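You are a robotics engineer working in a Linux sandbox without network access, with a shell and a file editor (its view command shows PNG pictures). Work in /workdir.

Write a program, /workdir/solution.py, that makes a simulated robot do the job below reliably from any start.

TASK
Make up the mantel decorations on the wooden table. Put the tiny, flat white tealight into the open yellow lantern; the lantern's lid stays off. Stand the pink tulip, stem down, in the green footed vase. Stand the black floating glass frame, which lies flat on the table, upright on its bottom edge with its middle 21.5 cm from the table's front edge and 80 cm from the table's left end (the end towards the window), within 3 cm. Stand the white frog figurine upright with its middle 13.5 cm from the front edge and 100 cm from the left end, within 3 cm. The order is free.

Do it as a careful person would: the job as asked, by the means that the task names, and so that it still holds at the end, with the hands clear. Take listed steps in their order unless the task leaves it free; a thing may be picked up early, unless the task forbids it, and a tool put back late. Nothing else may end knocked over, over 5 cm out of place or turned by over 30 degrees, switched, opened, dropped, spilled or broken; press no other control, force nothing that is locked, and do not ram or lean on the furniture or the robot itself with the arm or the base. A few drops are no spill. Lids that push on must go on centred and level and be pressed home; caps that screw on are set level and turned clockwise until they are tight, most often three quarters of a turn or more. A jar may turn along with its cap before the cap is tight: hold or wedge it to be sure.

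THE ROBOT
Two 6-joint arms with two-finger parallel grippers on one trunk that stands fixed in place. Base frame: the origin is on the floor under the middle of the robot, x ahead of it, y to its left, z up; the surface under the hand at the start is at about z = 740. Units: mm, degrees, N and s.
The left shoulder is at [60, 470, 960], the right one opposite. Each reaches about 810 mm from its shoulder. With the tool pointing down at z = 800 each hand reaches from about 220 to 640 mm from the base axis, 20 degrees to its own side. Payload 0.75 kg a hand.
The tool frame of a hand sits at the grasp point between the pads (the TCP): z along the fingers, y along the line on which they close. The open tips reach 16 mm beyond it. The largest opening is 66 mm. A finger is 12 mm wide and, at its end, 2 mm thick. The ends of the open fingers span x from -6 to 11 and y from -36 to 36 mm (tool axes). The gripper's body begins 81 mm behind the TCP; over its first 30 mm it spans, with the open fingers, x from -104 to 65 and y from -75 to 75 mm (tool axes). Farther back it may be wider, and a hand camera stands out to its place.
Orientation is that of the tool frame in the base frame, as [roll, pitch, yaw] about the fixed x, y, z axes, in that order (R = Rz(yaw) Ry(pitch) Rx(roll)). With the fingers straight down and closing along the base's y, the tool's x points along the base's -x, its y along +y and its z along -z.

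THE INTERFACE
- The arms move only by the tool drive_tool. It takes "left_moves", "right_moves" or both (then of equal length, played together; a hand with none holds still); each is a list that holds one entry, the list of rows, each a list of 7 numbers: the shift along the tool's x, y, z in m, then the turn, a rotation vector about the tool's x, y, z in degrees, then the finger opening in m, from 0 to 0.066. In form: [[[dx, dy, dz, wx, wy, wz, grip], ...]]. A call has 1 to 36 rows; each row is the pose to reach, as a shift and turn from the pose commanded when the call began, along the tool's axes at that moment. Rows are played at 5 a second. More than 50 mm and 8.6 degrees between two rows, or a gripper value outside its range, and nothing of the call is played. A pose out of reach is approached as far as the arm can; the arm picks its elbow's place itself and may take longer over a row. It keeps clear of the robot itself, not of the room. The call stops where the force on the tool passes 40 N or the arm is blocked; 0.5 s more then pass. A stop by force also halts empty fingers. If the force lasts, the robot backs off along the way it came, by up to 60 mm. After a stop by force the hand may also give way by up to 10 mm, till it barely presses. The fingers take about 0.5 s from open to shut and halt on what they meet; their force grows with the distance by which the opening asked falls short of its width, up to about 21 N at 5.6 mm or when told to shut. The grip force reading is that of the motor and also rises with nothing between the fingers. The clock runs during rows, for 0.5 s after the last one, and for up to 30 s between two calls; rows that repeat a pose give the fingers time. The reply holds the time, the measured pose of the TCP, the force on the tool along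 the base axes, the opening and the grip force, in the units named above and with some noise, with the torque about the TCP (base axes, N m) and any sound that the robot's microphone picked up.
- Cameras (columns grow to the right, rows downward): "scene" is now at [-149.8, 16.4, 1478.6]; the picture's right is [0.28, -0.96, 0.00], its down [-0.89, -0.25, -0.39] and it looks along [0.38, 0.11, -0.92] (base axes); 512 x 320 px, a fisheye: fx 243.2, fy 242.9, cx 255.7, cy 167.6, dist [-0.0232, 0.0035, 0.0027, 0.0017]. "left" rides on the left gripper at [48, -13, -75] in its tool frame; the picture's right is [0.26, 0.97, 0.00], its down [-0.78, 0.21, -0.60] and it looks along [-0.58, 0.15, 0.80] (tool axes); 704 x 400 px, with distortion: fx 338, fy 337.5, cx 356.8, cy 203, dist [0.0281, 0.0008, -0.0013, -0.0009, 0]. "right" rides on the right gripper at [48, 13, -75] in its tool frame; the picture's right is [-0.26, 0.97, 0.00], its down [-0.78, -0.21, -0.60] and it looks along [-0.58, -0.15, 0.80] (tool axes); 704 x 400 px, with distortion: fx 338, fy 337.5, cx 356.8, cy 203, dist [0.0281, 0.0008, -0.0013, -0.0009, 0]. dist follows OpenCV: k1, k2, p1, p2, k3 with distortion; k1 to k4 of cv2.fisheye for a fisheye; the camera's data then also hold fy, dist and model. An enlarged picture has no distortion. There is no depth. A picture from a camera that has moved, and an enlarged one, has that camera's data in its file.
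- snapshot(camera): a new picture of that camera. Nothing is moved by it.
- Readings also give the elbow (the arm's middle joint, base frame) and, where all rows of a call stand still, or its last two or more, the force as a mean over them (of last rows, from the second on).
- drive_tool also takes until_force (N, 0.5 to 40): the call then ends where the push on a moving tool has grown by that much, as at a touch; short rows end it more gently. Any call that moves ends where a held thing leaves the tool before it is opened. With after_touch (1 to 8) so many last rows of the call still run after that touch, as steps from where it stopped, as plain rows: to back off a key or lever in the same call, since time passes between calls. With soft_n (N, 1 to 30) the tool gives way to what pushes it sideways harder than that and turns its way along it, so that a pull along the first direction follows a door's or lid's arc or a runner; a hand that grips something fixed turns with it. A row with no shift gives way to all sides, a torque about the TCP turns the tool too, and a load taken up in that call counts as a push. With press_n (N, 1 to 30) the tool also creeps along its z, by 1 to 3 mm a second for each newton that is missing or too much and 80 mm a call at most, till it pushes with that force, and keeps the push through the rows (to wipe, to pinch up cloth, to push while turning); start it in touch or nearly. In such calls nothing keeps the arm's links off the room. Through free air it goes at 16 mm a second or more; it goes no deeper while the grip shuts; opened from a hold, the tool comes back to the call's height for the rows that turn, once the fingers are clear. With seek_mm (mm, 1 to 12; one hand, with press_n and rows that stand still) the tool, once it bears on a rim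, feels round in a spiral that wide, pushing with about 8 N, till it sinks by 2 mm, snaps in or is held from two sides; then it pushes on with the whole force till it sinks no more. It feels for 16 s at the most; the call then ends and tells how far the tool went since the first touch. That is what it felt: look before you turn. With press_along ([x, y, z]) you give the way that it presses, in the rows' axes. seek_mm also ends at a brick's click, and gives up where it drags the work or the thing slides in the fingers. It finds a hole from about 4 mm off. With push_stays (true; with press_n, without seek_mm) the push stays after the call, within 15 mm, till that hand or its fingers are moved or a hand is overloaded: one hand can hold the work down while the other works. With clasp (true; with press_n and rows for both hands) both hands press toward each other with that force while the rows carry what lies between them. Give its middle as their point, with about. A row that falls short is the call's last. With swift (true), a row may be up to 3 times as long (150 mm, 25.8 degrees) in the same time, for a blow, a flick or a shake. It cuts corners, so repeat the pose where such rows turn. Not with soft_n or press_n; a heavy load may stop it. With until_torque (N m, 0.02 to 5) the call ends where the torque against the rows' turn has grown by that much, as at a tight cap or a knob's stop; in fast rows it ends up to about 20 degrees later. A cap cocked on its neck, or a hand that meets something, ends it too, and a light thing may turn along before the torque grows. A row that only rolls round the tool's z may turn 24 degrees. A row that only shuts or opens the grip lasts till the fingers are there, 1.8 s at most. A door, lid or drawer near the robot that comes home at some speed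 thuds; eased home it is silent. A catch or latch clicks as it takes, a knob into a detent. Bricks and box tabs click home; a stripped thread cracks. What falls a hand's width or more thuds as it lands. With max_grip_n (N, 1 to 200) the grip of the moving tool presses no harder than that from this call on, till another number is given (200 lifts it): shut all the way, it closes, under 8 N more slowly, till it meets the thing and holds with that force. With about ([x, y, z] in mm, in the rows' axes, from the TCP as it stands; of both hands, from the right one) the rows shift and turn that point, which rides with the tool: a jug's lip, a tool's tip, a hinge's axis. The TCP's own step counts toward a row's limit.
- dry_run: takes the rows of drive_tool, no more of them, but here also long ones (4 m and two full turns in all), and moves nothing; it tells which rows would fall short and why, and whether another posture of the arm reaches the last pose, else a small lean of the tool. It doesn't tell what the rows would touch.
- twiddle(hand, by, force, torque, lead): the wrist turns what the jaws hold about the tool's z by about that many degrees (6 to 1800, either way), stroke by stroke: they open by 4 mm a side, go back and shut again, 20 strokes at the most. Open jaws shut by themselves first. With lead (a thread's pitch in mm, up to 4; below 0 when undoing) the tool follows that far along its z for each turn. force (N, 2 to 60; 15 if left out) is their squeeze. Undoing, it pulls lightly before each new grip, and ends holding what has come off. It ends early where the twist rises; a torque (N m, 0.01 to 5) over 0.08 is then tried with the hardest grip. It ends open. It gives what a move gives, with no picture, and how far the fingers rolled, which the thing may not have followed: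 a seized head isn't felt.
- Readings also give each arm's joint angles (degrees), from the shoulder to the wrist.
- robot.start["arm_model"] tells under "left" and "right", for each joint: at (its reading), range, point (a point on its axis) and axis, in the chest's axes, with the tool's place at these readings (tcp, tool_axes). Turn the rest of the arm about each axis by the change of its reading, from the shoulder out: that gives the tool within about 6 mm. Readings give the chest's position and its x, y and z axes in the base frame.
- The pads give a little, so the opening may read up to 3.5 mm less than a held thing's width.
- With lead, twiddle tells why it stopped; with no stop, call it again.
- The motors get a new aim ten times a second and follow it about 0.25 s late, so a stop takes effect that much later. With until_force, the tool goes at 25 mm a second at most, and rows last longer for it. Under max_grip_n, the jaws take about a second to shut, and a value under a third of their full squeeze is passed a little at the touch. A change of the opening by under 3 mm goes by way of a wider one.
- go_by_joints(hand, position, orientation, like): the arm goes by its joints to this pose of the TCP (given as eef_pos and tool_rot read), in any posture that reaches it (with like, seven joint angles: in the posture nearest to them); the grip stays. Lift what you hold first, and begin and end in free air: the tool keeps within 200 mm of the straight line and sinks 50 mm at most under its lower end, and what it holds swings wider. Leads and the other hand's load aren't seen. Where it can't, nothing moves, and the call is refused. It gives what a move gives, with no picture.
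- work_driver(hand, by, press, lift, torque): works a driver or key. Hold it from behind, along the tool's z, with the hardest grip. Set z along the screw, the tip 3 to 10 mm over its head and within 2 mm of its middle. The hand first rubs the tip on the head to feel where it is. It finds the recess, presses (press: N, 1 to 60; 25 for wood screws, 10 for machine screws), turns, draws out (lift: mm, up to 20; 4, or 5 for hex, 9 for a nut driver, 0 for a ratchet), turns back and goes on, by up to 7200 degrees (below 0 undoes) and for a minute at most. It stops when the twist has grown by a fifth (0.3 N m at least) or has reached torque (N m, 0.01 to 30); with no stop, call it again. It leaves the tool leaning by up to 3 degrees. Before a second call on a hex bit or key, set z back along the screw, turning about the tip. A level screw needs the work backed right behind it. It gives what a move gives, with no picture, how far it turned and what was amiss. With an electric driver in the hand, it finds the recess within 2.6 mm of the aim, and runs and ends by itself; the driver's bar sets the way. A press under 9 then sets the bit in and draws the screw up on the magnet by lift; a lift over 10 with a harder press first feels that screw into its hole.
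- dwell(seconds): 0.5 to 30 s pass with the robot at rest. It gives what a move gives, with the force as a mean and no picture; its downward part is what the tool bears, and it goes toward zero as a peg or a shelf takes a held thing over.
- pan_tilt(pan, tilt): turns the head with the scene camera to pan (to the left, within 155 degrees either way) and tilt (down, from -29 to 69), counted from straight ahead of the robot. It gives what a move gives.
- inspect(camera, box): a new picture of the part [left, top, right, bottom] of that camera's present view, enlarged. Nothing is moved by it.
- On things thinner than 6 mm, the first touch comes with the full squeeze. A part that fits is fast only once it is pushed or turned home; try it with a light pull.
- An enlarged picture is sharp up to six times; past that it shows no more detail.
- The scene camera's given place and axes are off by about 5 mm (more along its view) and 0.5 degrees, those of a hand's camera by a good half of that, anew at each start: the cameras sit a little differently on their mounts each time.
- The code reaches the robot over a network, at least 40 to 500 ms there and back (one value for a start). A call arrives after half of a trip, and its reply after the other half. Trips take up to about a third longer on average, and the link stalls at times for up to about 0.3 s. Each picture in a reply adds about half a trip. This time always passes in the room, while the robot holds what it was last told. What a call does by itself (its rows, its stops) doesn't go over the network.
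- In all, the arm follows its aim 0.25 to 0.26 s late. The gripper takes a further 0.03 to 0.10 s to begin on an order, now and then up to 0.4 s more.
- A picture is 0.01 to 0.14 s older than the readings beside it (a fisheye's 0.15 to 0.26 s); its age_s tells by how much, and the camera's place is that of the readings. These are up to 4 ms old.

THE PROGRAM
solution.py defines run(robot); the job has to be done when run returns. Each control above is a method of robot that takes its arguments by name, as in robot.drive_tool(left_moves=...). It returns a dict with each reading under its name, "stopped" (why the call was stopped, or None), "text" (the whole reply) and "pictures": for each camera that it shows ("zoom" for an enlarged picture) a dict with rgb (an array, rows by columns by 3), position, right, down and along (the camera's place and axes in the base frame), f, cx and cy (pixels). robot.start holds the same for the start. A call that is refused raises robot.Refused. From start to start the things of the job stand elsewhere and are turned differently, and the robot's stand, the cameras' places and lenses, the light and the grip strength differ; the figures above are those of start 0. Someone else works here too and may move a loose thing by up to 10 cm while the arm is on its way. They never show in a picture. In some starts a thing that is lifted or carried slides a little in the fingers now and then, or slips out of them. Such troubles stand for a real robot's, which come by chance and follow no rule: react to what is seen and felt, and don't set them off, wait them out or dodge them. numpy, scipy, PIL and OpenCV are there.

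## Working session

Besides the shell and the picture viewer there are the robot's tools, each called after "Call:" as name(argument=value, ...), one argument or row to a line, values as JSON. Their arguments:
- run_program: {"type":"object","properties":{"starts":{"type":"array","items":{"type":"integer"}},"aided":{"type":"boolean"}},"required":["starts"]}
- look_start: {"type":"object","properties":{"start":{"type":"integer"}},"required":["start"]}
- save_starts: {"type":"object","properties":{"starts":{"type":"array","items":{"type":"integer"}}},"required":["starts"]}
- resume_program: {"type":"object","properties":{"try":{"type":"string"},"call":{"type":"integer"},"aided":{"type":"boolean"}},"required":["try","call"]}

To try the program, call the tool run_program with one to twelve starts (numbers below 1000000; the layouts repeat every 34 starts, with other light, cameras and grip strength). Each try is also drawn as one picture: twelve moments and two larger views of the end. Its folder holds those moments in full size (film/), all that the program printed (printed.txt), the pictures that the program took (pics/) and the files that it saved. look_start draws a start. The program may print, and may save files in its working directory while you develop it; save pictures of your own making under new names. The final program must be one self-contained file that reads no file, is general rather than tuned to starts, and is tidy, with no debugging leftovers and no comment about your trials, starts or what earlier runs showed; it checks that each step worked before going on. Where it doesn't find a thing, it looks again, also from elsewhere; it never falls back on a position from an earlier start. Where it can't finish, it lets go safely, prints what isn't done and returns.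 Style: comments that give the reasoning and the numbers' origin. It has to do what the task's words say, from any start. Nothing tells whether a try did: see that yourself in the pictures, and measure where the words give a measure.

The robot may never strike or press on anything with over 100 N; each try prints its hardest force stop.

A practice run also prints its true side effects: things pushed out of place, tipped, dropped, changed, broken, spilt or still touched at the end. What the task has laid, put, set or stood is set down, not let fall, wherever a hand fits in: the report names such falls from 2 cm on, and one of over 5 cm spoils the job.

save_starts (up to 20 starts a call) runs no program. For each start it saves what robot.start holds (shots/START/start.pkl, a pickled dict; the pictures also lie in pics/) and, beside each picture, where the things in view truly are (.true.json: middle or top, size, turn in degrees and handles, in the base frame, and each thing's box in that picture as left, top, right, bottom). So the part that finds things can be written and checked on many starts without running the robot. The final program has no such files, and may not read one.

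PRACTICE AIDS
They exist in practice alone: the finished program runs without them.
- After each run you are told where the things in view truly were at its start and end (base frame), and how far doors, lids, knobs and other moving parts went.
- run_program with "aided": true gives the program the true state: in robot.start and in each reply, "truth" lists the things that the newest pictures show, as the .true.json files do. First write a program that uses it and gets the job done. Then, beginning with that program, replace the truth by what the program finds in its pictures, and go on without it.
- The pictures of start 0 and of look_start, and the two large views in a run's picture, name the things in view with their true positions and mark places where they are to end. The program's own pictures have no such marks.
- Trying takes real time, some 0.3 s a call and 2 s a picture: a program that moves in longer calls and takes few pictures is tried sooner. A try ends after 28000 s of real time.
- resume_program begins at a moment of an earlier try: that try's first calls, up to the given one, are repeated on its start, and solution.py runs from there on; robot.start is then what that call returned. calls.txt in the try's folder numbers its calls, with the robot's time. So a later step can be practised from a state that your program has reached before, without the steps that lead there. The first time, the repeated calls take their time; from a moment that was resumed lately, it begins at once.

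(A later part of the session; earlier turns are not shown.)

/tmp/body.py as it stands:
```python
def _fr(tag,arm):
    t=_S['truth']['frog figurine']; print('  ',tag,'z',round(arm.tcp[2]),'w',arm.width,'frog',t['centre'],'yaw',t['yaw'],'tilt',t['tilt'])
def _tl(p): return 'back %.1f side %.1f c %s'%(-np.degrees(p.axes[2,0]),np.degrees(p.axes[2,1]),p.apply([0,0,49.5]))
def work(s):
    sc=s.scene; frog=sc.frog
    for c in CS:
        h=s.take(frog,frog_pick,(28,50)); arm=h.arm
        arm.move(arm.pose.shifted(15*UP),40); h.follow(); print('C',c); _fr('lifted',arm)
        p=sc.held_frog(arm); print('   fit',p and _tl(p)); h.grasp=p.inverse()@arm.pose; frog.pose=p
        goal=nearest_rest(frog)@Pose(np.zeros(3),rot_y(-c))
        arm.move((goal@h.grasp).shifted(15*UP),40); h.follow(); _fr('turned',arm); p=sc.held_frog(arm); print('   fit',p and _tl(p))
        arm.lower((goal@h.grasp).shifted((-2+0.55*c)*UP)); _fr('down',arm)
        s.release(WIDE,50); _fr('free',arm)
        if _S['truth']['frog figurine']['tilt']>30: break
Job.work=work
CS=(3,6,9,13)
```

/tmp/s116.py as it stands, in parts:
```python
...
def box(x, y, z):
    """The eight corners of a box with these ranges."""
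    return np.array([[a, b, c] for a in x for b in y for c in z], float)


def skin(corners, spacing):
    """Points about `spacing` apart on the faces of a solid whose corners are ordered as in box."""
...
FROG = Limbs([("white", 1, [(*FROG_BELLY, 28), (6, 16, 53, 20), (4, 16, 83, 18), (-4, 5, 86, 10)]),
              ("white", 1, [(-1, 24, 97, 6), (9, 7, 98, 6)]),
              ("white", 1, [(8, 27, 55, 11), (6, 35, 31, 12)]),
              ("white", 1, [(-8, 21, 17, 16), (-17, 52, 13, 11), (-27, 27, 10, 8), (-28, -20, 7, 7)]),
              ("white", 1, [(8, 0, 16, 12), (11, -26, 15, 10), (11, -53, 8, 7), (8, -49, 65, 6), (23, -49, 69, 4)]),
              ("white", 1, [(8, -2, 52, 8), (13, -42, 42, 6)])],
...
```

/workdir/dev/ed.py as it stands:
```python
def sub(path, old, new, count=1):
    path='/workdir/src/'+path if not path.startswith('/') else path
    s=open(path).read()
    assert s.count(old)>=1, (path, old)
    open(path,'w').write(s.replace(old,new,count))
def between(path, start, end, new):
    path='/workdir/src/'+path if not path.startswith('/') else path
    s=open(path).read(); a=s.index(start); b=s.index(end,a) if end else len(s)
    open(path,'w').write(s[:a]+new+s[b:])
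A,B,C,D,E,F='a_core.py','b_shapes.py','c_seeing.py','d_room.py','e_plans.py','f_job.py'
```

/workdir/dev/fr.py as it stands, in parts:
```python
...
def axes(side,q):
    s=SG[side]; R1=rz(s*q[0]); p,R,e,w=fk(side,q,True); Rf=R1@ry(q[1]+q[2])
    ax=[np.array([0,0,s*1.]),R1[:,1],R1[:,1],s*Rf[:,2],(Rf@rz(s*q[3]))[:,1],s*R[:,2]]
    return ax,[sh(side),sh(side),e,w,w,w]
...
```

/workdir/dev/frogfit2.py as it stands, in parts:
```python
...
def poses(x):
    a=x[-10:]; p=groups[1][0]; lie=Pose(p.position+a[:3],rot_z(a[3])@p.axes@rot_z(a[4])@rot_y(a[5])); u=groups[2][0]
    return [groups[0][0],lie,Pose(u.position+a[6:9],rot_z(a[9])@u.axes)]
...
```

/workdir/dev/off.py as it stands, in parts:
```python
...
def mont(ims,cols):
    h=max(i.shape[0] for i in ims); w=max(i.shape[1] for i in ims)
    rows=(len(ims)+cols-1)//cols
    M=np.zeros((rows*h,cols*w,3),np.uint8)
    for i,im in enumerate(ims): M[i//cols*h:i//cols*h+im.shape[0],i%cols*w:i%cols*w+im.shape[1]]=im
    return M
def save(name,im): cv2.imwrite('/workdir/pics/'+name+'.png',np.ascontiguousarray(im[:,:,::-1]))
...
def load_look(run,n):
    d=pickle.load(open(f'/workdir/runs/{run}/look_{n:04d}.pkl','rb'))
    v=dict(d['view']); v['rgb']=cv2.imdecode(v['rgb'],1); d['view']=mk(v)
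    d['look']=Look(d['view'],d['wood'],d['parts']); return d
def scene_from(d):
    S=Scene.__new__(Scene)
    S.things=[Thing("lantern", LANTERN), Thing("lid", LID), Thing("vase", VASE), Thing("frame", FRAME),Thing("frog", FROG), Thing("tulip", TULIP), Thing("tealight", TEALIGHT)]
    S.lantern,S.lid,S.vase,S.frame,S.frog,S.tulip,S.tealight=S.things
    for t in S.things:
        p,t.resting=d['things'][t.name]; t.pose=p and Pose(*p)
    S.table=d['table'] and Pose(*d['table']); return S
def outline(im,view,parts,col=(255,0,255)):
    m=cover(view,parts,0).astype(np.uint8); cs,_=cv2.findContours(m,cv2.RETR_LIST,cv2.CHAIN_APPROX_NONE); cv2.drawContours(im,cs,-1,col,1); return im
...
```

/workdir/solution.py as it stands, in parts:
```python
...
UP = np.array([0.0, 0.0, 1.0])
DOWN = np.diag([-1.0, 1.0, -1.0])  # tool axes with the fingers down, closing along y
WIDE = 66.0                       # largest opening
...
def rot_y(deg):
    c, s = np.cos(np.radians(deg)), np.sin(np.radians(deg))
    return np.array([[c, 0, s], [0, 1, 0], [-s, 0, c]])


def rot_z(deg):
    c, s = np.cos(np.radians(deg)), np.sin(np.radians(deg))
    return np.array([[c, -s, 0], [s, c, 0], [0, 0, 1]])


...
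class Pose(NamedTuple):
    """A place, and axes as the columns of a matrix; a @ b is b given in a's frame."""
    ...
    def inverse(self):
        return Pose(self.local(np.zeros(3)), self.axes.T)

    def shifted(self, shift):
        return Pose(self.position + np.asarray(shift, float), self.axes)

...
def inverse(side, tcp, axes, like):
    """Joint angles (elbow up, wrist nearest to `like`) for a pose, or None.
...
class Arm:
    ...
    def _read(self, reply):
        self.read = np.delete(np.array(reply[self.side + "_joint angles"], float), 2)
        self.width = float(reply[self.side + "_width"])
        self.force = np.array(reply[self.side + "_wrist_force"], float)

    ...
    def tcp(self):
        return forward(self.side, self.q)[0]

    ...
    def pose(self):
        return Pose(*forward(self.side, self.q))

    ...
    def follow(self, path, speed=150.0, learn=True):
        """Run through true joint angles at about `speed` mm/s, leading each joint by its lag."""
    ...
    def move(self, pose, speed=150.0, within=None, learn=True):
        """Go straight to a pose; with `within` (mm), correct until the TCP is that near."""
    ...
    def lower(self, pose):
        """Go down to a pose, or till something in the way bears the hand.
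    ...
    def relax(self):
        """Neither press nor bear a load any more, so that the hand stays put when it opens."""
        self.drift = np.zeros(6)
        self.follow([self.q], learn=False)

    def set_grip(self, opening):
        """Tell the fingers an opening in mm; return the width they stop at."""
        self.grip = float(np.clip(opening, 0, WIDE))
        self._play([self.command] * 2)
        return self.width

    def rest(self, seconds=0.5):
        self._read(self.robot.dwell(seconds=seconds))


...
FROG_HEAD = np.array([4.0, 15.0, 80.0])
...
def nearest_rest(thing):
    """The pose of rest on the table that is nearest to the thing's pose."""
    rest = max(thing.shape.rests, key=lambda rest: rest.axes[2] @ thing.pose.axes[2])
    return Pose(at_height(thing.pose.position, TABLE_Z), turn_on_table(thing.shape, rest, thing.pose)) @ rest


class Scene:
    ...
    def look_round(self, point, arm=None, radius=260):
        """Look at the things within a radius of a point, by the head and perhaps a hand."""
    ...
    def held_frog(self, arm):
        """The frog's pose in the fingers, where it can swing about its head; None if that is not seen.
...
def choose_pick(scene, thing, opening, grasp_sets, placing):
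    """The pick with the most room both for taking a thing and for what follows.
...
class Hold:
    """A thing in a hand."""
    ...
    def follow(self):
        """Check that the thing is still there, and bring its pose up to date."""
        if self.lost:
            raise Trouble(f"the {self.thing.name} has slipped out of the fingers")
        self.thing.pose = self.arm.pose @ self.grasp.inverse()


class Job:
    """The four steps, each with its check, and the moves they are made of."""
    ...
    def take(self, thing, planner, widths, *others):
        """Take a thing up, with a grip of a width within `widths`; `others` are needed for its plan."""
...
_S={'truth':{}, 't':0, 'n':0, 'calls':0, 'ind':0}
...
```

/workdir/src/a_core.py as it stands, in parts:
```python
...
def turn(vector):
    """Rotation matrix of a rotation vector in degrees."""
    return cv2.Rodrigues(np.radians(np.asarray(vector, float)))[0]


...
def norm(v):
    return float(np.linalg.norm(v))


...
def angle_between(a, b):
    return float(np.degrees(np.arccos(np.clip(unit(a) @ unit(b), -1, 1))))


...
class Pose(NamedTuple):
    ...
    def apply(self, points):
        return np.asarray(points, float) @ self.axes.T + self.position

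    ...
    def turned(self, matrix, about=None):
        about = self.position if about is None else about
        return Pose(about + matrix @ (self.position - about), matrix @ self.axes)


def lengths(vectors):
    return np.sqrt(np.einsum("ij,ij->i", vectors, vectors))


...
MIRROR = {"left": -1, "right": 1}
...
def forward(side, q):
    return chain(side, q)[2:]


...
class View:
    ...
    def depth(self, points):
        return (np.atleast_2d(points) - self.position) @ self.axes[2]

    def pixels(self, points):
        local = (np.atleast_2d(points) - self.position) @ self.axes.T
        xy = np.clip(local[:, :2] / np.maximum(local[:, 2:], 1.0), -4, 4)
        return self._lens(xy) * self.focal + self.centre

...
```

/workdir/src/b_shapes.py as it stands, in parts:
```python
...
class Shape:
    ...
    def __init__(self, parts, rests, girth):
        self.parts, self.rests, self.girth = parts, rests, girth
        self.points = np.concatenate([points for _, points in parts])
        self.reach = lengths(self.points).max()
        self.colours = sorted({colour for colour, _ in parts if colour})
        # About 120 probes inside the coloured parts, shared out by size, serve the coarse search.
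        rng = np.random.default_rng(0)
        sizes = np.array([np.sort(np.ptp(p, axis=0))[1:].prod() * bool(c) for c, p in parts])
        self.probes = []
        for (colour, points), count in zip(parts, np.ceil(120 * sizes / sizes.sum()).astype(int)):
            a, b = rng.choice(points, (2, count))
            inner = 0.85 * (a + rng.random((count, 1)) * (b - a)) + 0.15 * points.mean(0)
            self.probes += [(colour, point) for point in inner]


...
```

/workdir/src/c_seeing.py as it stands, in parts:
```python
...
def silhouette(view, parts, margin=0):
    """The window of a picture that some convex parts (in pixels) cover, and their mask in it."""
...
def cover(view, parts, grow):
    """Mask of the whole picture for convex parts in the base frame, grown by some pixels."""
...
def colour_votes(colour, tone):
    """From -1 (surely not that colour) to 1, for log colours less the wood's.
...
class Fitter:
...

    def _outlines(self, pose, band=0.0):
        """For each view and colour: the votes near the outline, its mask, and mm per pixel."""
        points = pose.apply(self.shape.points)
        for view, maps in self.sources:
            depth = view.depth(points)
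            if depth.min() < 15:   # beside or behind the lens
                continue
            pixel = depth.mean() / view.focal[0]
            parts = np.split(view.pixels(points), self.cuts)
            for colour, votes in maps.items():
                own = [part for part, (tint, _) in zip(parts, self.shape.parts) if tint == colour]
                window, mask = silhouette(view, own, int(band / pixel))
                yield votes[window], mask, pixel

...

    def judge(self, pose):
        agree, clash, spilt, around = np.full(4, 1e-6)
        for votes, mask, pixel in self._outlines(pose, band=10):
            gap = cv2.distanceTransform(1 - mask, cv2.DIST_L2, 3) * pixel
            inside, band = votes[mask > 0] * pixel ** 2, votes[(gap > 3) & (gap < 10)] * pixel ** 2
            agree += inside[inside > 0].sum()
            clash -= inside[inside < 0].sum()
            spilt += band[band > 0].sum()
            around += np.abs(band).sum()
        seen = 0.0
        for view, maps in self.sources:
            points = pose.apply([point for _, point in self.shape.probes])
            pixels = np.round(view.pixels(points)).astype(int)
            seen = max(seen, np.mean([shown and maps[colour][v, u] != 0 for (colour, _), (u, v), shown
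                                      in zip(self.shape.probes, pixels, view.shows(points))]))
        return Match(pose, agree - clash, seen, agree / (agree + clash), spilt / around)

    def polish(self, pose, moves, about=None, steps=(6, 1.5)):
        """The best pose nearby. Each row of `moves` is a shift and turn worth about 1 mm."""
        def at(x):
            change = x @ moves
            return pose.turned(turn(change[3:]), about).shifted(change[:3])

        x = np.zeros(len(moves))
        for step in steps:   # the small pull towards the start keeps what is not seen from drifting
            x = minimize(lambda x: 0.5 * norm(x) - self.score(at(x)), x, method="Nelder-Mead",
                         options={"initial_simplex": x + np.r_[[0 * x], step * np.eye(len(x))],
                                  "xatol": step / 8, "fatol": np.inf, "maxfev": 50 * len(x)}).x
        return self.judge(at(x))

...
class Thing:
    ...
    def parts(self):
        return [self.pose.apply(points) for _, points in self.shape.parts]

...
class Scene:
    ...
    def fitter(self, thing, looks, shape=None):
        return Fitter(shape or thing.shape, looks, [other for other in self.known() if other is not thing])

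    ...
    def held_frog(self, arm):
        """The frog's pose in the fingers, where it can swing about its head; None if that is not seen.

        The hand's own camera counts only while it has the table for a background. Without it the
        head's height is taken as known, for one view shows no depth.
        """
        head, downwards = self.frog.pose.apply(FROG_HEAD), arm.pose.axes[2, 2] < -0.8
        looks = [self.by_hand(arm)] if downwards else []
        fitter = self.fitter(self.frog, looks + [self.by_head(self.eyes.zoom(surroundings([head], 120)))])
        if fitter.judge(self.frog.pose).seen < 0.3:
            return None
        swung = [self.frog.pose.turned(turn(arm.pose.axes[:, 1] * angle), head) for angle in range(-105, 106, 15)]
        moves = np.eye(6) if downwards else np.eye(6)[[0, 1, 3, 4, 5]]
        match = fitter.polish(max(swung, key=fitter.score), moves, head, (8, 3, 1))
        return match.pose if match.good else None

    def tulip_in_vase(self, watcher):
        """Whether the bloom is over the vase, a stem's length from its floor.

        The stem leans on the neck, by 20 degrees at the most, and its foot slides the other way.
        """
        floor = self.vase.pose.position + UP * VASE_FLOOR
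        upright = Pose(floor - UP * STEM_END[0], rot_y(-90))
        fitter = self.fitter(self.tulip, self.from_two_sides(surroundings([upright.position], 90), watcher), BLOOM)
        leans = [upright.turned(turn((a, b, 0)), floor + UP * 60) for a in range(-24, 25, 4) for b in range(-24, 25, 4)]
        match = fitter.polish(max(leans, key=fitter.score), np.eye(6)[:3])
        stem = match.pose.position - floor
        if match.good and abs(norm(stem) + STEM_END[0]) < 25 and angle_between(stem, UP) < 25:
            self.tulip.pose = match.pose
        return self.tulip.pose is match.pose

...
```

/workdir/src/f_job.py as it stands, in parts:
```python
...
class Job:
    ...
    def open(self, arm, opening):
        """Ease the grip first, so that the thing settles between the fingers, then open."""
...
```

View /workdir/runs/030_start114/film.png

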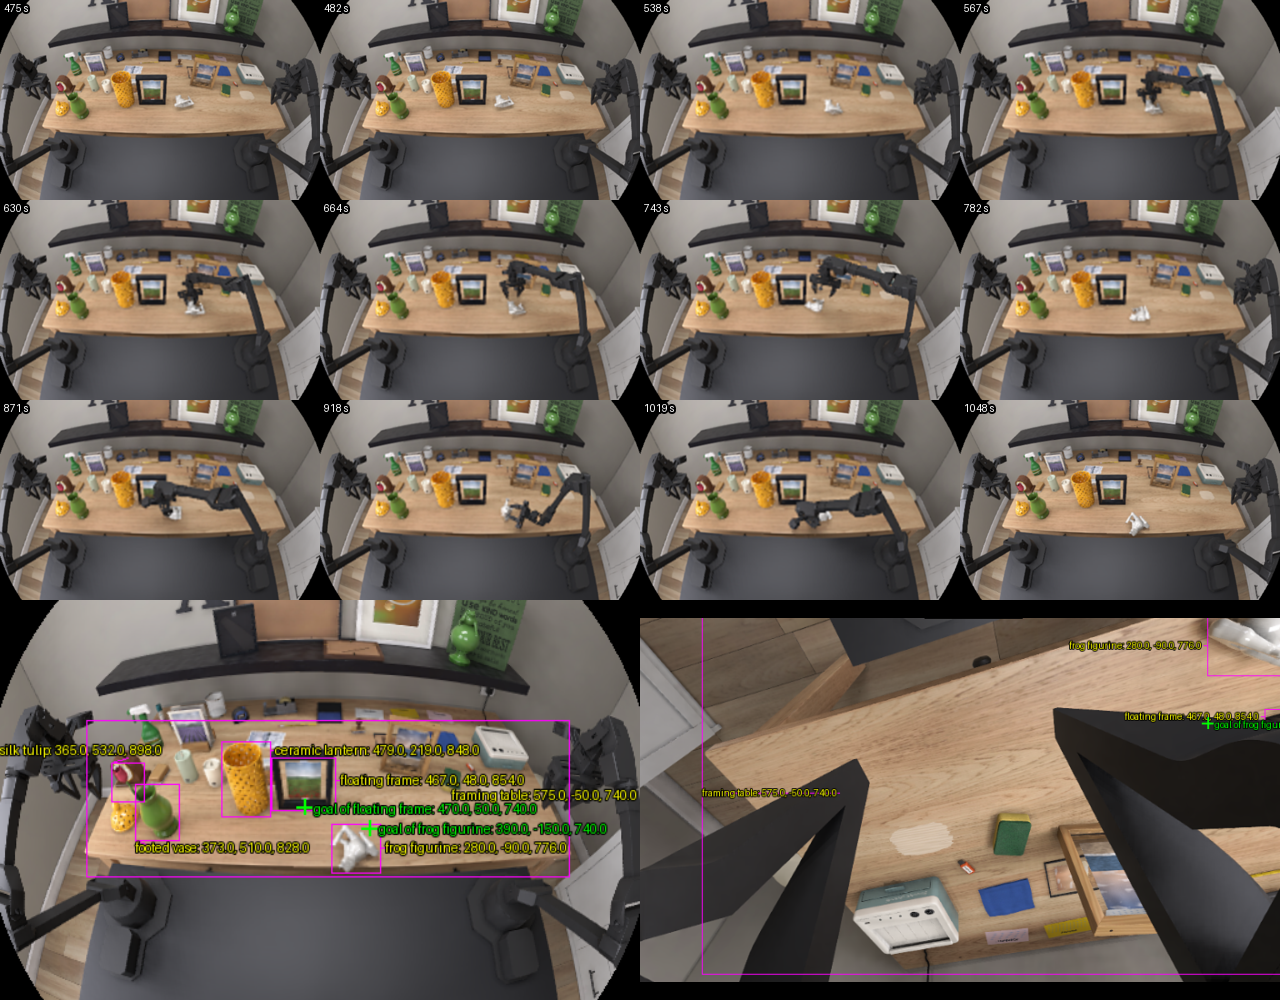

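```bash
cd /workdir && tail -5 runs/022_start117/log.txt; tail -3 runs/022_start117/calls.txt; ls runs/022_start117/look_* | tail -3; cat dev/off.py; cat /tmp/v.py
```

```text
  493 #213  tealight_done  -> True (12s)
  510 #220  tulip_done  -> True (21s)
  518 #222  frame_done  -> True (7s)
  518 #223  frog_done  -> True (3s)
  518 #223  real 784
221 517.6 s drive_tool
222 518.2 s inspect
223 519.0 s inspect
runs/022_start117/look_0220.pkl
runs/022_start117/look_0222.pkl
runs/022_start117/look_0223.pkl
import sys,pickle,glob,os
exec(open('/workdir/src/a_core.py').read())
for f in sorted(glob.glob('/workdir/src/[b-y]_*.py')): exec(compile(open(f).read(),f,'exec'))
np.set_printoptions(linewidth=200,suppress=True,precision=1)
def mk(d):
    v=View.__new__(View); v.__dict__.update(d); return v
def mont(ims,cols):
    h=max(i.shape[0] for i in ims); w=max(i.shape[1] for i in ims)
    rows=(len(ims)+cols-1)//cols
    M=np.zeros((rows*h,cols*w,3),np.uint8)
    for i,im in enumerate(ims): M[i//cols*h:i//cols*h+im.shape[0],i%cols*w:i%cols*w+im.shape[1]]=im
    return M
def save(name,im): cv2.imwrite('/workdir/pics/'+name+'.png',np.ascontiguousarray(im[:,:,::-1]))
def plane(v,O,A,B,ra,rb,s=2.5,grid=20,gamma=1.0):
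    a=np.arange(ra[0],ra[1],1/s); b=np.arange(rb[0],rb[1],1/s)
    P=O+a[None,:,None]*A+b[:,None,None]*B
    im=sample(v.rgb,v.pixels(P.reshape(-1,3)).reshape(len(b),len(a),2))
    im=((im/255.)**gamma*255).astype(np.uint8); o=im.copy()
    for x in range(int(np.ceil(ra[0]/grid))*grid,ra[1],grid):
        c=int((x-ra[0])*s); cv2.line(o,(c,0),(c,len(b)),(255,0,0) if x==0 else (0,255,255),1)
    for x in range(int(np.ceil(rb[0]/grid))*grid,rb[1],grid):
        c=int((x-rb[0])*s); cv2.line(o,(0,c),(len(a),c),(255,0,0) if x==0 else (0,255,255),1)
    im=cv2.addWeighted(im,0.65,o,0.35,0)
    for x in range(int(np.ceil(ra[0]/grid))*grid,ra[1],grid): cv2.putText(im,str(x),(int((x-ra[0])*s)+1,10),0,0.35,(255,255,0))
    for x in range(int(np.ceil(rb[0]/grid))*grid,rb[1],grid): cv2.putText(im,str(x),(0,int((x-rb[0])*s)-1),0,0.35,(255,255,0))
    return im
def load_look(run,n):
    d=pickle.load(open(f'/workdir/runs/{run}/look_{n:04d}.pkl','rb'))
    v=dict(d['view']); v['rgb']=cv2.imdecode(v['rgb'],1); d['view']=mk(v)
    d['look']=Look(d['view'],d['wood'],d['parts']); return d
def scene_from(d):
    S=Scene.__new__(Scene)
    S.things=[Thing("lantern", LANTERN), Thing("lid", LID), Thing("vase", VASE), Thing("frame", FRAME),Thing("frog", FROG), Thing("tulip", TULIP), Thing("tealight", TEALIGHT)]
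    S.lantern,S.lid,S.vase,S.frame,S.frog,S.tulip,S.tealight=S.things
    for t in S.things:
        p,t.resting=d['things'][t.name]; t.pose=p and Pose(*p)
    S.table=d['table'] and Pose(*d['table']); return S
def outline(im,view,parts,col=(255,0,255)):
    m=cover(view,parts,0).astype(np.uint8); cs,_=cv2.findContours(m,cv2.RETR_LIST,cv2.CHAIN_APPROX_NONE); cv2.drawContours(im,cs,-1,col,1); return im
def drawn(d,S=None):
    S=S or scene_from(d); im=d['view'].rgb.copy()
    for t in S.known(): outline(im,d['view'],t.parts())
    return outline(im,d['view'],d['parts'],(0,255,255))
exec(open('/workdir/dev/off.py').read())
ims=[]
for n in map(int,sys.argv[2:]):
    d=load_look(sys.argv[1],n); im=drawn(d) if os.environ.get('O') else d['view'].rgb.copy()
    if im.shape[0]>600: 
        im=im[100:620,450:1150] 
    s=min(520/im.shape[1],400/im.shape[0]); im=cv2.resize(im,None,fx=s,fy=s,interpolation=cv2.INTER_AREA)
    cv2.putText(im,str(n)+d['cam'],(5,15),0,0.5,(255,0,0),2); ims.append(im)
save('v',mont(ims,3))
```

```bash
cd /workdir && cat > /tmp/exp1.py <<'E'
def grip_rows(arm,openings,**kw):
    rows=[[0,0,0,0,0,0,o/1000] for o in openings]
    for i in range(0,len(rows),36):
        r=arm.robot.drive_tool(**{arm.side+'_moves':[rows[i:i+36]]},**kw); arm._read(r)
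    arm.grip=openings[-1]; return r
def tr():
    t=_S['truth']['frog figurine']; return t['centre'],t['yaw'],t['tilt']
def side_pick(scene):
    sets=[(0,[Pose(FROG_HEAD,rot_y(-b)@rot_z(f)@DOWN) for f in (0,180)]) for b in (30,)]
    return choose_pick(scene,scene.frog,WIDE,sets,lambda p:0)
def work(s):
    sc=s.scene; frog=sc.frog
    h=s.take(frog,side_pick,(28,50)); arm=h.arm; home=frog.pose; want=h.grasp
    for variant,lean in TRIALS:
        if s.hold is None:
            sc.look_round(frog.pose.position,None,radius=1)
            arm.move(frog.pose@want,40,within=1.5); arm.set_grip(0); s.hold=h=Hold(sc,arm,frog,WIDE)
        arm.move(arm.pose.shifted(10*UP),40); 
        seen=sc.held_frog(arm); h.follow(); frog.pose=seen or frog.pose; h.grasp=frog.pose.inverse()@arm.pose
        goal=Pose(home.position+UP*32*np.sin(np.radians(max(lean,0))),home.axes@rot_y(-lean))
        arm.move(goal.shifted(10*UP)@h.grasp,40); arm.lower((goal@h.grasp).shifted(-3*UP))
        arm.set_grip(0); t0=tr(); w=arm.width; s.hold=None; extra=''
        if variant=='ramp':
            arm.relax(); r=grip_rows(arm,list(np.linspace(w-3,w+4,70))); extra=f'w {arm.width} {tr()}'
        elif variant=='light':
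            arm.relax(); r=grip_rows(arm,[0]*15,max_grip_n=1); extra=f'w {arm.width} f {r[arm.side+"_grasp_force"]} {tr()}'
            grip_rows(arm,[w+5]*3,max_grip_n=200)
        elif variant=='slide':
            arm.relax(); r=grip_rows(arm,[0]*8,max_grip_n=1); z=arm.tcp[2]; arm.move(arm.pose.shifted(-9*UP),12,learn=False)
            extra=f'w {arm.width} dz {arm.tcp[2]-z:.1f} {tr()}'; arm.relax(); grip_rows(arm,[w+5]*3,max_grip_n=200)
        else:
            arm.relax(); arm.set_grip(w+5); extra=f'{tr()}'
        arm.rest(); arm.set_grip(arm.grip); t1=tr()
        arm.set_grip(WIDE); arm.rest(); arm.set_grip(WIDE); t2=tr()
        frog.resting=True; frog.pose=nearest_rest(frog)
        print(variant,lean,'w',w,'before',t0,'|',extra,'| eased',t1,'end',t2)
        if t2[2]>20: break
Job.work=work
E
(cat /tmp/exp1.py; echo "TRIALS=[('ramp',2),('ramp',5),('ramp',9),('ramp',14),('slide',4),('slide',9),('light',4),('light',9),('plain',0),('plain',2),('plain',4),('plain',7)]") > /tmp/e.py; python dev/resume.py 022_start117 223 /tmp/e.py && python -m py_compile solution.py
```

```text
(no output)
```

Call:
resume_program(
  try="022_start117",
  call=223,
  aided=true,
)

```text
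start 117: the program ran to its end; ended at 668 s after 70 calls; force stops 0; side effects: white frog tipped; picture: runs/031_start117/film.png
truly, at the start (base frame, mm): tealight middle [338.0, 351.0, 748.0], turned 172.0 degrees; ceramic lantern middle [455.0, 124.0, 848.0], turned -105.0 degrees; silk tulip middle [466.0, 259.0, 751.0], turned -90.0 degrees; footed vase middle [511.0, 446.0, 828.0], turned -110.0 degrees; floating frame middle [454.0, -180.0, 755.0], turned 90.0 degrees; framing table top [625.0, -150.0, 740.0], turned -90.0 degrees; frog figurine middle [519.0, -491.0, 790.0], turned -90.0 degrees; glazed poppy photo middle [453.0, -180.0, 756.0], turned 90.0 degrees; floating frame pane middle [453.0, -180.0, 754.0], turned 90.0 degrees
truly, at the end (base frame, mm): tealight middle [453.0, 124.0, 753.0], turned 157.0 degrees; ceramic lantern middle [455.0, 124.0, 848.0], turned -105.0 degrees; silk tulip middle [505.0, 466.0, 896.0], turned -139.0 degrees; footed vase middle [511.0, 446.0, 828.0], turned -110.0 degrees; floating frame middle [518.0, -51.0, 854.0], turned 90.0 degrees; framing table top [625.0, -150.0, 740.0], turned -90.0 degrees; frog figurine middle [495.0, -236.0, 772.0], turned -68.0 degrees; glazed poppy photo middle [517.0, -51.0, 853.0], turned 90.0 degrees; floating frame pane middle [519.0, -51.0, 853.0], turned 90.0 degrees; top rail middle [518.0, -51.0, 957.0], turned 90.0 degrees; floating frame middle [680.0, -400.0, 854.0], turned 78.0 degrees; glazed beach photo middle [680.0, -400.0, 853.0], turned 78.0 degrees; top rail middle [680.0, -400.0, 957.0], turned 78.0 degrees; sponge middle [630.0, -580.0, 756.0]; autumn print middle [670.0, 100.0, 741.0]
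truly, parts that move: green candle key slides from 0 (shut) to 2 (open) mm: -0 at the start, -0 to -0 on the way, -0 at the end; left framing table drawer slides from 0 (shut) to 685 (open) mm: 0 at the start, 0 to 0 on the way, 0 at the end; right framing table drawer slides from 0 (shut) to 685 (open) mm: 0 at the start, 0 to 0 on the way, 0 at the end; power key slides from 0 (shut) to 2 (open) mm: -0 at the start, -0 to -0 on the way, -0 at the end
ramp 2 w 36.5 before ([438.0, -255.0, 790.0], -85.0, 1) | w 39.5 ([441.0, -256.0, 790.0], -86.0, 0) | eased ([441.0, -256.0, 790.0], -86.0, 0) end ([441.0, -256.0, 790.0], -86.0, 0)
ramp 5 w 36.5 before ([434.0, -253.0, 790.0], -86.0, 1) | w 39.4 ([435.0, -254.0, 790.0], -85.0, 0) | eased ([435.0, -254.0, 790.0], -85.0, 0) end ([435.0, -254.0, 790.0], -85.0, 0)
ramp 9 w 36.4 before ([411.0, -255.0, 799.0], -80.0, 6) | w 40.1 ([495.0, -236.0, 772.0], -68.0, 90) | eased ([495.0, -236.0, 772.0], -68.0, 90) end ([495.0, -236.0, 772.0], -68.0, 90)
Not done: putting the tealight into the lantern; the tulip into the vase; the frame upright at its place; the frog at its place.
```

```bash
cd /workdir && cat runs/031_start117/log.txt | cut -c1-170; ls runs/031_start117/ | grep look
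```

```text
  511 #3  table [305.2 746.1] -0.20 true [305. 750.]
  536 #18   come_in frog gap 18 tilt 30 n7 q[39, 20, 119, -49, 23, 79] miss [-0.5 -2.  -1.4] F [-10.4  -6.9   4.8] -> True (27s)
  538 #19  take  -> right w 39.6 grasp [ 6.2 14.1 80. ] (38s)
  540 #20     held frog in tool [ 16.9 -12.9  27. ] tilt 2 w 36.5 z 829
  540 #22  held_frog true [[436.0, -257.0, 798.0], 2] -> None (7s)
  560 #28     truth frog figurine [438.0, -255.0, 790.0] -> [443.0, -254.0, 790.0] yaw -85.0 tilt 2
  568 #29     truth frog figurine [443.0, -254.0, 790.0] -> [441.0, -256.0, 790.0] yaw -86.0 tilt 0
  575 #35     upd frog seen err [-1.8 -0.4] moved 9 yaw 5
  580 #37     truth frog figurine [441.0, -256.0, 790.0] -> [443.0, -252.0, 790.0] yaw -86.0 tilt 2
  582 #38     held frog in tool [ 19.  -11.6  26.8] tilt 2 w 36.6 z 830
  582 #40  held_frog true [[445.0, -254.0, 798.0], 2] -> None (6s)
  619 #53     upd frog hidden err [ 3.7 -3.3] moved 0 yaw 4
  625 #55     truth frog figurine [435.0, -254.0, 790.0] -> [435.0, -253.0, 791.0] yaw -97.0 tilt 7
  627 #56     held frog in tool [ 27.7 -10.2  20.5] tilt 7 w 36.4 z 831
  627 #58  held_frog true [[434.0, -253.0, 800.0], 7] -> back 3.8 side -4.0 c [ 440.3 -257.7  787.3] (5s)
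  653 #64     truth frog figurine [410.0, -255.0, 799.0] -> [495.0, -236.0, 772.0] yaw -68.0 tilt 90
  668 #70  real 200
look_0003.pkl
look_0004.pkl
look_0007.pkl
look_0009.pkl
look_0014.pkl
look_0016.pkl
look_0021.pkl
look_0022.pkl
look_0035.pkl
look_0039.pkl
look_0040.pkl
look_0053.pkl
look_0057.pkl
look_0058.pkl
```

```bash
cd /workdir && cat > /tmp/v2.py <<'E'
exec(open('/workdir/dev/off.py').read())
ims=[]
for a in sys.argv[1:]:
    run,n=a.split(':'); run=glob.glob(f'/workdir/runs/{run}_*')[0].split('/')[-1]
    d=load_look(run,int(n)); S=scene_from(d); im=d['view'].rgb.copy()
    outline(im,d['view'],S.frog.parts()); outline(im,d['view'],d['parts'],(0,255,255))
    v=colour_votes('white',d['look'].tone); v[d['look'].robot]=0
    s=min(420/im.shape[1],330/im.shape[0]); r=lambda i:cv2.resize(i,None,fx=s,fy=s,interpolation=cv2.INTER_AREA)
    im=r(im); cv2.putText(im,a+d['cam'],(5,15),0,0.5,(255,0,0),2); ims.append(im)
    if os.environ.get('V'): ims.append(r(np.dstack([np.uint8((v+1)*127)]*3)))
save('v',mont(ims,4))
E
V=1 python /tmp/v2.py 031:21 031:22 031:57 031:58 030:52 030:53
```

```text
(no output)
```

View /workdir/pics/v.png

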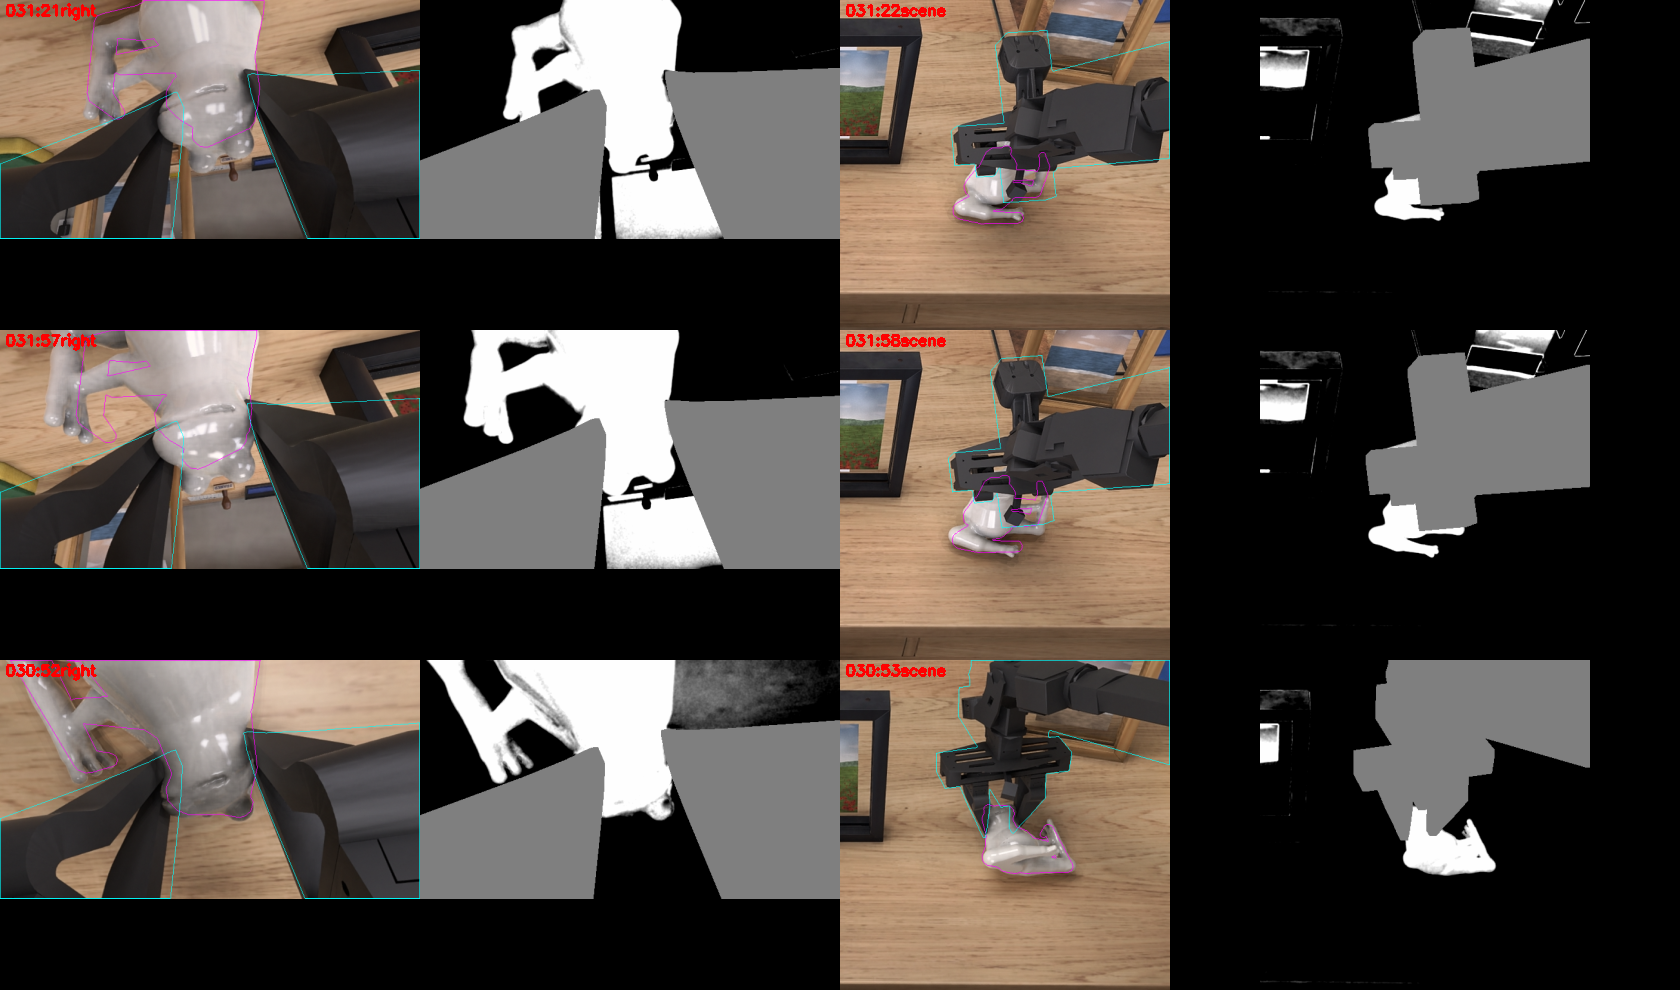

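```bash
cd /workdir && python - <<'E'
exec(open('dev/ed.py').read())
between(C,"    def _outlines(self, pose, band=0.0):","    def judge(self, pose):",'''    def _outlines(self, pose, near, band=0.0):
        """For each view and colour: the votes round the outline, its mask, and mm per pixel at `near`."""
        points = pose.apply(self.shape.points)
        for view, maps in self.sources:
            if view.depth(points).min() < 15:   # beside or behind the lens
                continue
            pixel = max(view.depth(near)[0], 15) / view.focal[0]
            parts = np.split(view.pixels(points), self.cuts)
            for colour, votes in maps.items():
                own = [part for part, (tint, _) in zip(parts, self.shape.parts) if tint == colour]
                window, mask = silhouette(view, own, int(band / pixel))
                yield votes[window], mask, pixel

    def score(self, pose, near):
        """Poses that are compared need one scale, or the one farthest from a camera would win."""
        return sum(cv2.mean(votes, mask)[0] * cv2.countNonZero(mask) * pixel ** 2
                   for votes, mask, pixel in self._outlines(pose, near))

    def best_of(self, poses):
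        return max(poses, key=lambda pose: self.score(pose, poses[0].apply(self.shape.middle)))

''')
sub(C,"in self._outlines(pose, band=10):","in self._outlines(pose, pose.apply(self.shape.middle), band=10):")
sub(C,"""        x = np.zeros(len(moves))
        for step in steps:   # the small pull towards the start keeps what is not seen from drifting
            x = minimize(lambda x: 0.5 * norm(x) - self.score(at(x)), x,""","""        x, near = np.zeros(len(moves)), pose.apply(self.shape.middle)
        for step in steps:   # the small pull towards the start keeps what is not seen from drifting
            x = minimize(lambda x: 0.5 * norm(x) - self.score(at(x), near), x,""")
sub(B,"        self.reach = lengths(self.points).max()\n","        self.middle, self.reach = self.points.mean(0), lengths(self.points).max()\n")
sub(C,"fitter.polish(max(leans, key=fitter.score), np.eye(6)[:3])","fitter.polish(fitter.best_of(leans), np.eye(6)[:3])")
sub(C,"max(swung, key=fitter.score)","fitter.best_of(swung)")
E
cat > /tmp/hf.py <<'E'
exec(open('/workdir/dev/off.py').read())
import time
sets=[('031',21,22),('031',39,40),('031',57,58),('030',52,53),('030',107,108),('030',165,166),('030',207,208),('030',268,269),('029',83,84),('030',114),('029',90),('030',61)]
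for r in sorted(glob.glob('/workdir/runs/02[02]_*')):
    for l in open(r+'/log.txt'):
        if 'held_frog' in l:
            n=int(l.split('#')[1].split()[0])
            if os.path.exists(r+f'/look_{n-1:04d}.pkl'): sets.append((r.split('/')[-1],n-1,n))
ims=[]
for run,*ns in sets:
    run=glob.glob(f'/workdir/runs/{run}*')[0].split('/')[-1]
    ds=[load_look(run,n) for n in ns]; S=scene_from(ds[-1]); t=ds[-1]['truth']['frog figurine']
    side=min(MIRROR,key=lambda s:norm(forward(s,ds[-1]['arms'][s][0])[0]-S.frog.pose.position)); tool=Pose(*forward(side,ds[-1]['arms'][side][0]))
    head=S.frog.pose.apply(FROG_HEAD); t0=time.time()
    f=S.fitter(S.frog,[d['look'] for d in ds])
    free=skin(box((0,330),(-1750,0),(0,0)),60)
    for view,maps in f.sources: maps['white']=np.where(cover(view,[S.table.apply(free)],0),maps['white'],np.minimum(maps['white'],0))
    out=''
    for tr in (0.35,):
        swung=[S.frog.pose.turned(turn(tool.axes[:,1]*a),head) for a in range(-105,106,15)]
        m=f.polish(f.best_of(swung),np.diag([tr,tr,tr,1,1,1]),head,(8,3,1)); p=m.pose
        out+=f' | tilt {angle_between(p.axes[:,2],UP):.1f} back {-np.degrees(p.axes[2,0]):.1f} dc {p.apply([0,0,49.5])-t["centre"]} dh {norm(p.apply(FROG_HEAD)-head):.1f} seen {m.seen:.2f} pur {m.purity:.2f} spill {m.spill:.2f}'
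    print(run[:3],run[-3:],ns,'true',t['tilt'],f'prior {angle_between(S.frog.pose.axes[:,2],UP):.0f}',S.frog.pose.apply([0,0,49.5])-t['centre'],out)
    for d in ds:
        im=outline(d['view'].rgb.copy(),d['view'],[p.apply(q) for _,q in FROG.parts]); s=min(330/im.shape[1],250/im.shape[0]); ims.append(cv2.resize(im,None,fx=s,fy=s,interpolation=cv2.INTER_AREA))
save('v',mont(ims[:18],6))
E
python /tmp/hf.py
```

```text
031 117 [21, 22] true 2 prior 0 [-4.4 -0.8 -8.5]  | tilt 2.4 back -2.2 dc [-0.1 -2.6 -5.9] dh 4.3 seen 0.70 pur 0.97 spill 0.00
031 117 [39, 40] true 2 prior 0 [-5.8 -2.4 -8.5]  | tilt 7.2 back -6.7 dc [-1.7 -1.5 -6.5] dh 2.7 seen 0.70 pur 0.96 spill 0.00
031 117 [57, 58] true 7 prior 0 [  4.7  -4.3 -10.5]  | tilt 6.8 back 6.8 dc [-0.9 -2.5 -3.3] dh 6.6 seen 0.58 pur 0.96 spill 0.01
030 114 [52, 53] true 89 prior 89 [-0.4  5.7 -2.6]  | tilt 87.1 back 56.9 dc [-1.5  4.4 -1.6] dh 2.6 seen 0.91 pur 0.98 spill 0.00
030 114 [107, 108] true 88 prior 91 [ 0.1  3.8 -2.8]  | tilt 86.7 back 56.9 dc [-1.4  3.3 -2.1] dh 3.1 seen 0.85 pur 0.96 spill 0.00
030 114 [165, 166] true 85 prior 90 [-1.5  9.1 -7.2]  | tilt 83.6 back 56.6 dc [-0.4  2.6 -1.3] dh 10.9 seen 0.56 pur 0.97 spill 0.00
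030 114 [207, 208] true 85 prior 89 [-7.   6.1 10. ]  | tilt 84.3 back 56.6 dc [-1.2  3.5 -1.5] dh 11.0 seen 0.55 pur 0.98 spill 0.00
030 114 [268, 269] true 88 prior 91 [-0.   7.4 -5.2]  | tilt 86.0 back 56.5 dc [ 0.4  2.5 -0.9] dh 8.2 seen 0.57 pur 0.96 spill 0.00
029 116 [83, 84] true 91 prior 90 [10.3  7.3 -5.3]  | tilt 86.9 back 57.0 dc [ 5.1  5.7 -1.6] dh 5.9 seen 0.82 pur 0.97 spill 0.00
030 114 [114] true 7 prior 4 [ 3.4  5.9 -2.8]  | tilt 5.8 back -5.4 dc [ 3.2  7.  -2.7] dh 0.8 seen 0.35 pur 0.98 spill 0.01
029 116 [90] true 1 prior 4 [15.6  1.9 -1.1]  | tilt 6.8 back 3.7 dc [ 6.5  6.5 -3.7] dh 6.0 seen 0.18 pur 0.99 spill 0.00
030 114 [61] true 0 prior 6 [44.  52.1 31. ]  | tilt 82.3 back 2.1 dc [-47.1  13.5  33.3] dh 105.8 seen 0.26 pur 0.93 spill 0.16
```

```bash
cd /workdir && sed -i 's/for tr in (0.35,):/for tr,steps in ((1,(8,3,1)),(1,(8,4,4,2,2,1))):/; s/head,(8,3,1)); p=m.pose/head,steps); p=m.pose/; s/ seen {m.seen:.2f} pur {m.purity:.2f} spill {m.spill:.2f}/ sc {m.score:.0f}/; s/ back {-np.degrees(p.axes\[2,0\]):.1f}//' /tmp/hf.py && time python /tmp/hf.py
```

```text
031 117 [21, 22] true 2 prior 0 [-4.4 -0.8 -8.5]  | tilt 1.3 dc [-0.7 -3.  -4.3] dh 5.8 sc 6715 | tilt 1.1 dc [-0.6 -3.2 -4. ] dh 6.6 sc 6706
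031 117 [39, 40] true 2 prior 0 [-5.8 -2.4 -8.5]  | tilt 2.5 dc [-1.3 -2.6 -4.9] dh 5.2 sc 6722 | tilt 2.0 dc [-1.1 -2.6 -4.8] dh 5.8 sc 6733
031 117 [57, 58] true 7 prior 0 [  4.7  -4.3 -10.5]  | tilt 6.4 dc [-2.4 -2.6 -2.1] dh 8.2 sc 6631 | tilt 4.7 dc [-1.7 -2.2 -3.4] dh 6.8 sc 6764
030 114 [52, 53] true 89 prior 89 [-0.4  5.7 -2.6]  | tilt 87.6 dc [-1.5  4.9 -1.2] dh 2.6 sc 7637 | tilt 87.5 dc [-1.4  4.8 -1.4] dh 2.4 sc 7664
030 114 [107, 108] true 88 prior 91 [ 0.1  3.8 -2.8]  | tilt 86.5 dc [-1.2  3.2 -2.1] dh 3.2 sc 7250 | tilt 86.5 dc [-1.3  3.2 -1.9] dh 3.3 sc 7240
030 114 [165, 166] true 85 prior 90 [-1.5  9.1 -7.2]  | tilt 83.1 dc [-0.5  2.6 -1. ] dh 11.3 sc 4974 | tilt 83.0 dc [-0.5  2.5 -1.2] dh 11.3 sc 4988
030 114 [207, 208] true 85 prior 89 [-7.   6.1 10. ]  | tilt 83.9 dc [-1.1  3.2 -1.8] dh 11.2 sc 6748 | tilt 83.6 dc [-1.2  3.3 -1.4] dh 10.6 sc 6726
030 114 [268, 269] true 88 prior 91 [-0.   7.4 -5.2]  | tilt 86.4 dc [ 0.3  2.6 -1. ] dh 7.9 sc 3436 | tilt 85.8 dc [ 0.3  2.5 -0.6] dh 8.7 sc 3408
029 116 [83, 84] true 91 prior 90 [10.3  7.3 -5.3]  | tilt 87.1 dc [ 5.   5.5 -1.7] dh 5.9 sc 7610 | tilt 86.9 dc [ 5.1  5.7 -1.6] dh 5.9 sc 7617
030 114 [114] true 7 prior 4 [ 3.4  5.9 -2.8]  | tilt 6.3 dc [ 2.5  7.1 -1.8] dh 1.6 sc 2105 | tilt 6.9 dc [ 2.1  7.2 -0.8] dh 2.9 sc 2098
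029 116 [90] true 1 prior 4 [15.6  1.9 -1.1]  | tilt 6.9 dc [ 7.3  6.4 -4.8] dh 5.8 sc 1393 | tilt 5.1 dc [ 6.8  6.5 -3.4] dh 6.7 sc 1392
030 114 [61] true 0 prior 6 [44.  52.1 31. ]  | tilt 72.9 dc [-27.3  12.8  17.6] dh 57.8 sc 1409 | tilt 72.8 dc [-26.6  12.2  16.3] dh 58.6 sc 1419
real	0m15.360s
user	0m15.301s
sys	0m0.240s
```

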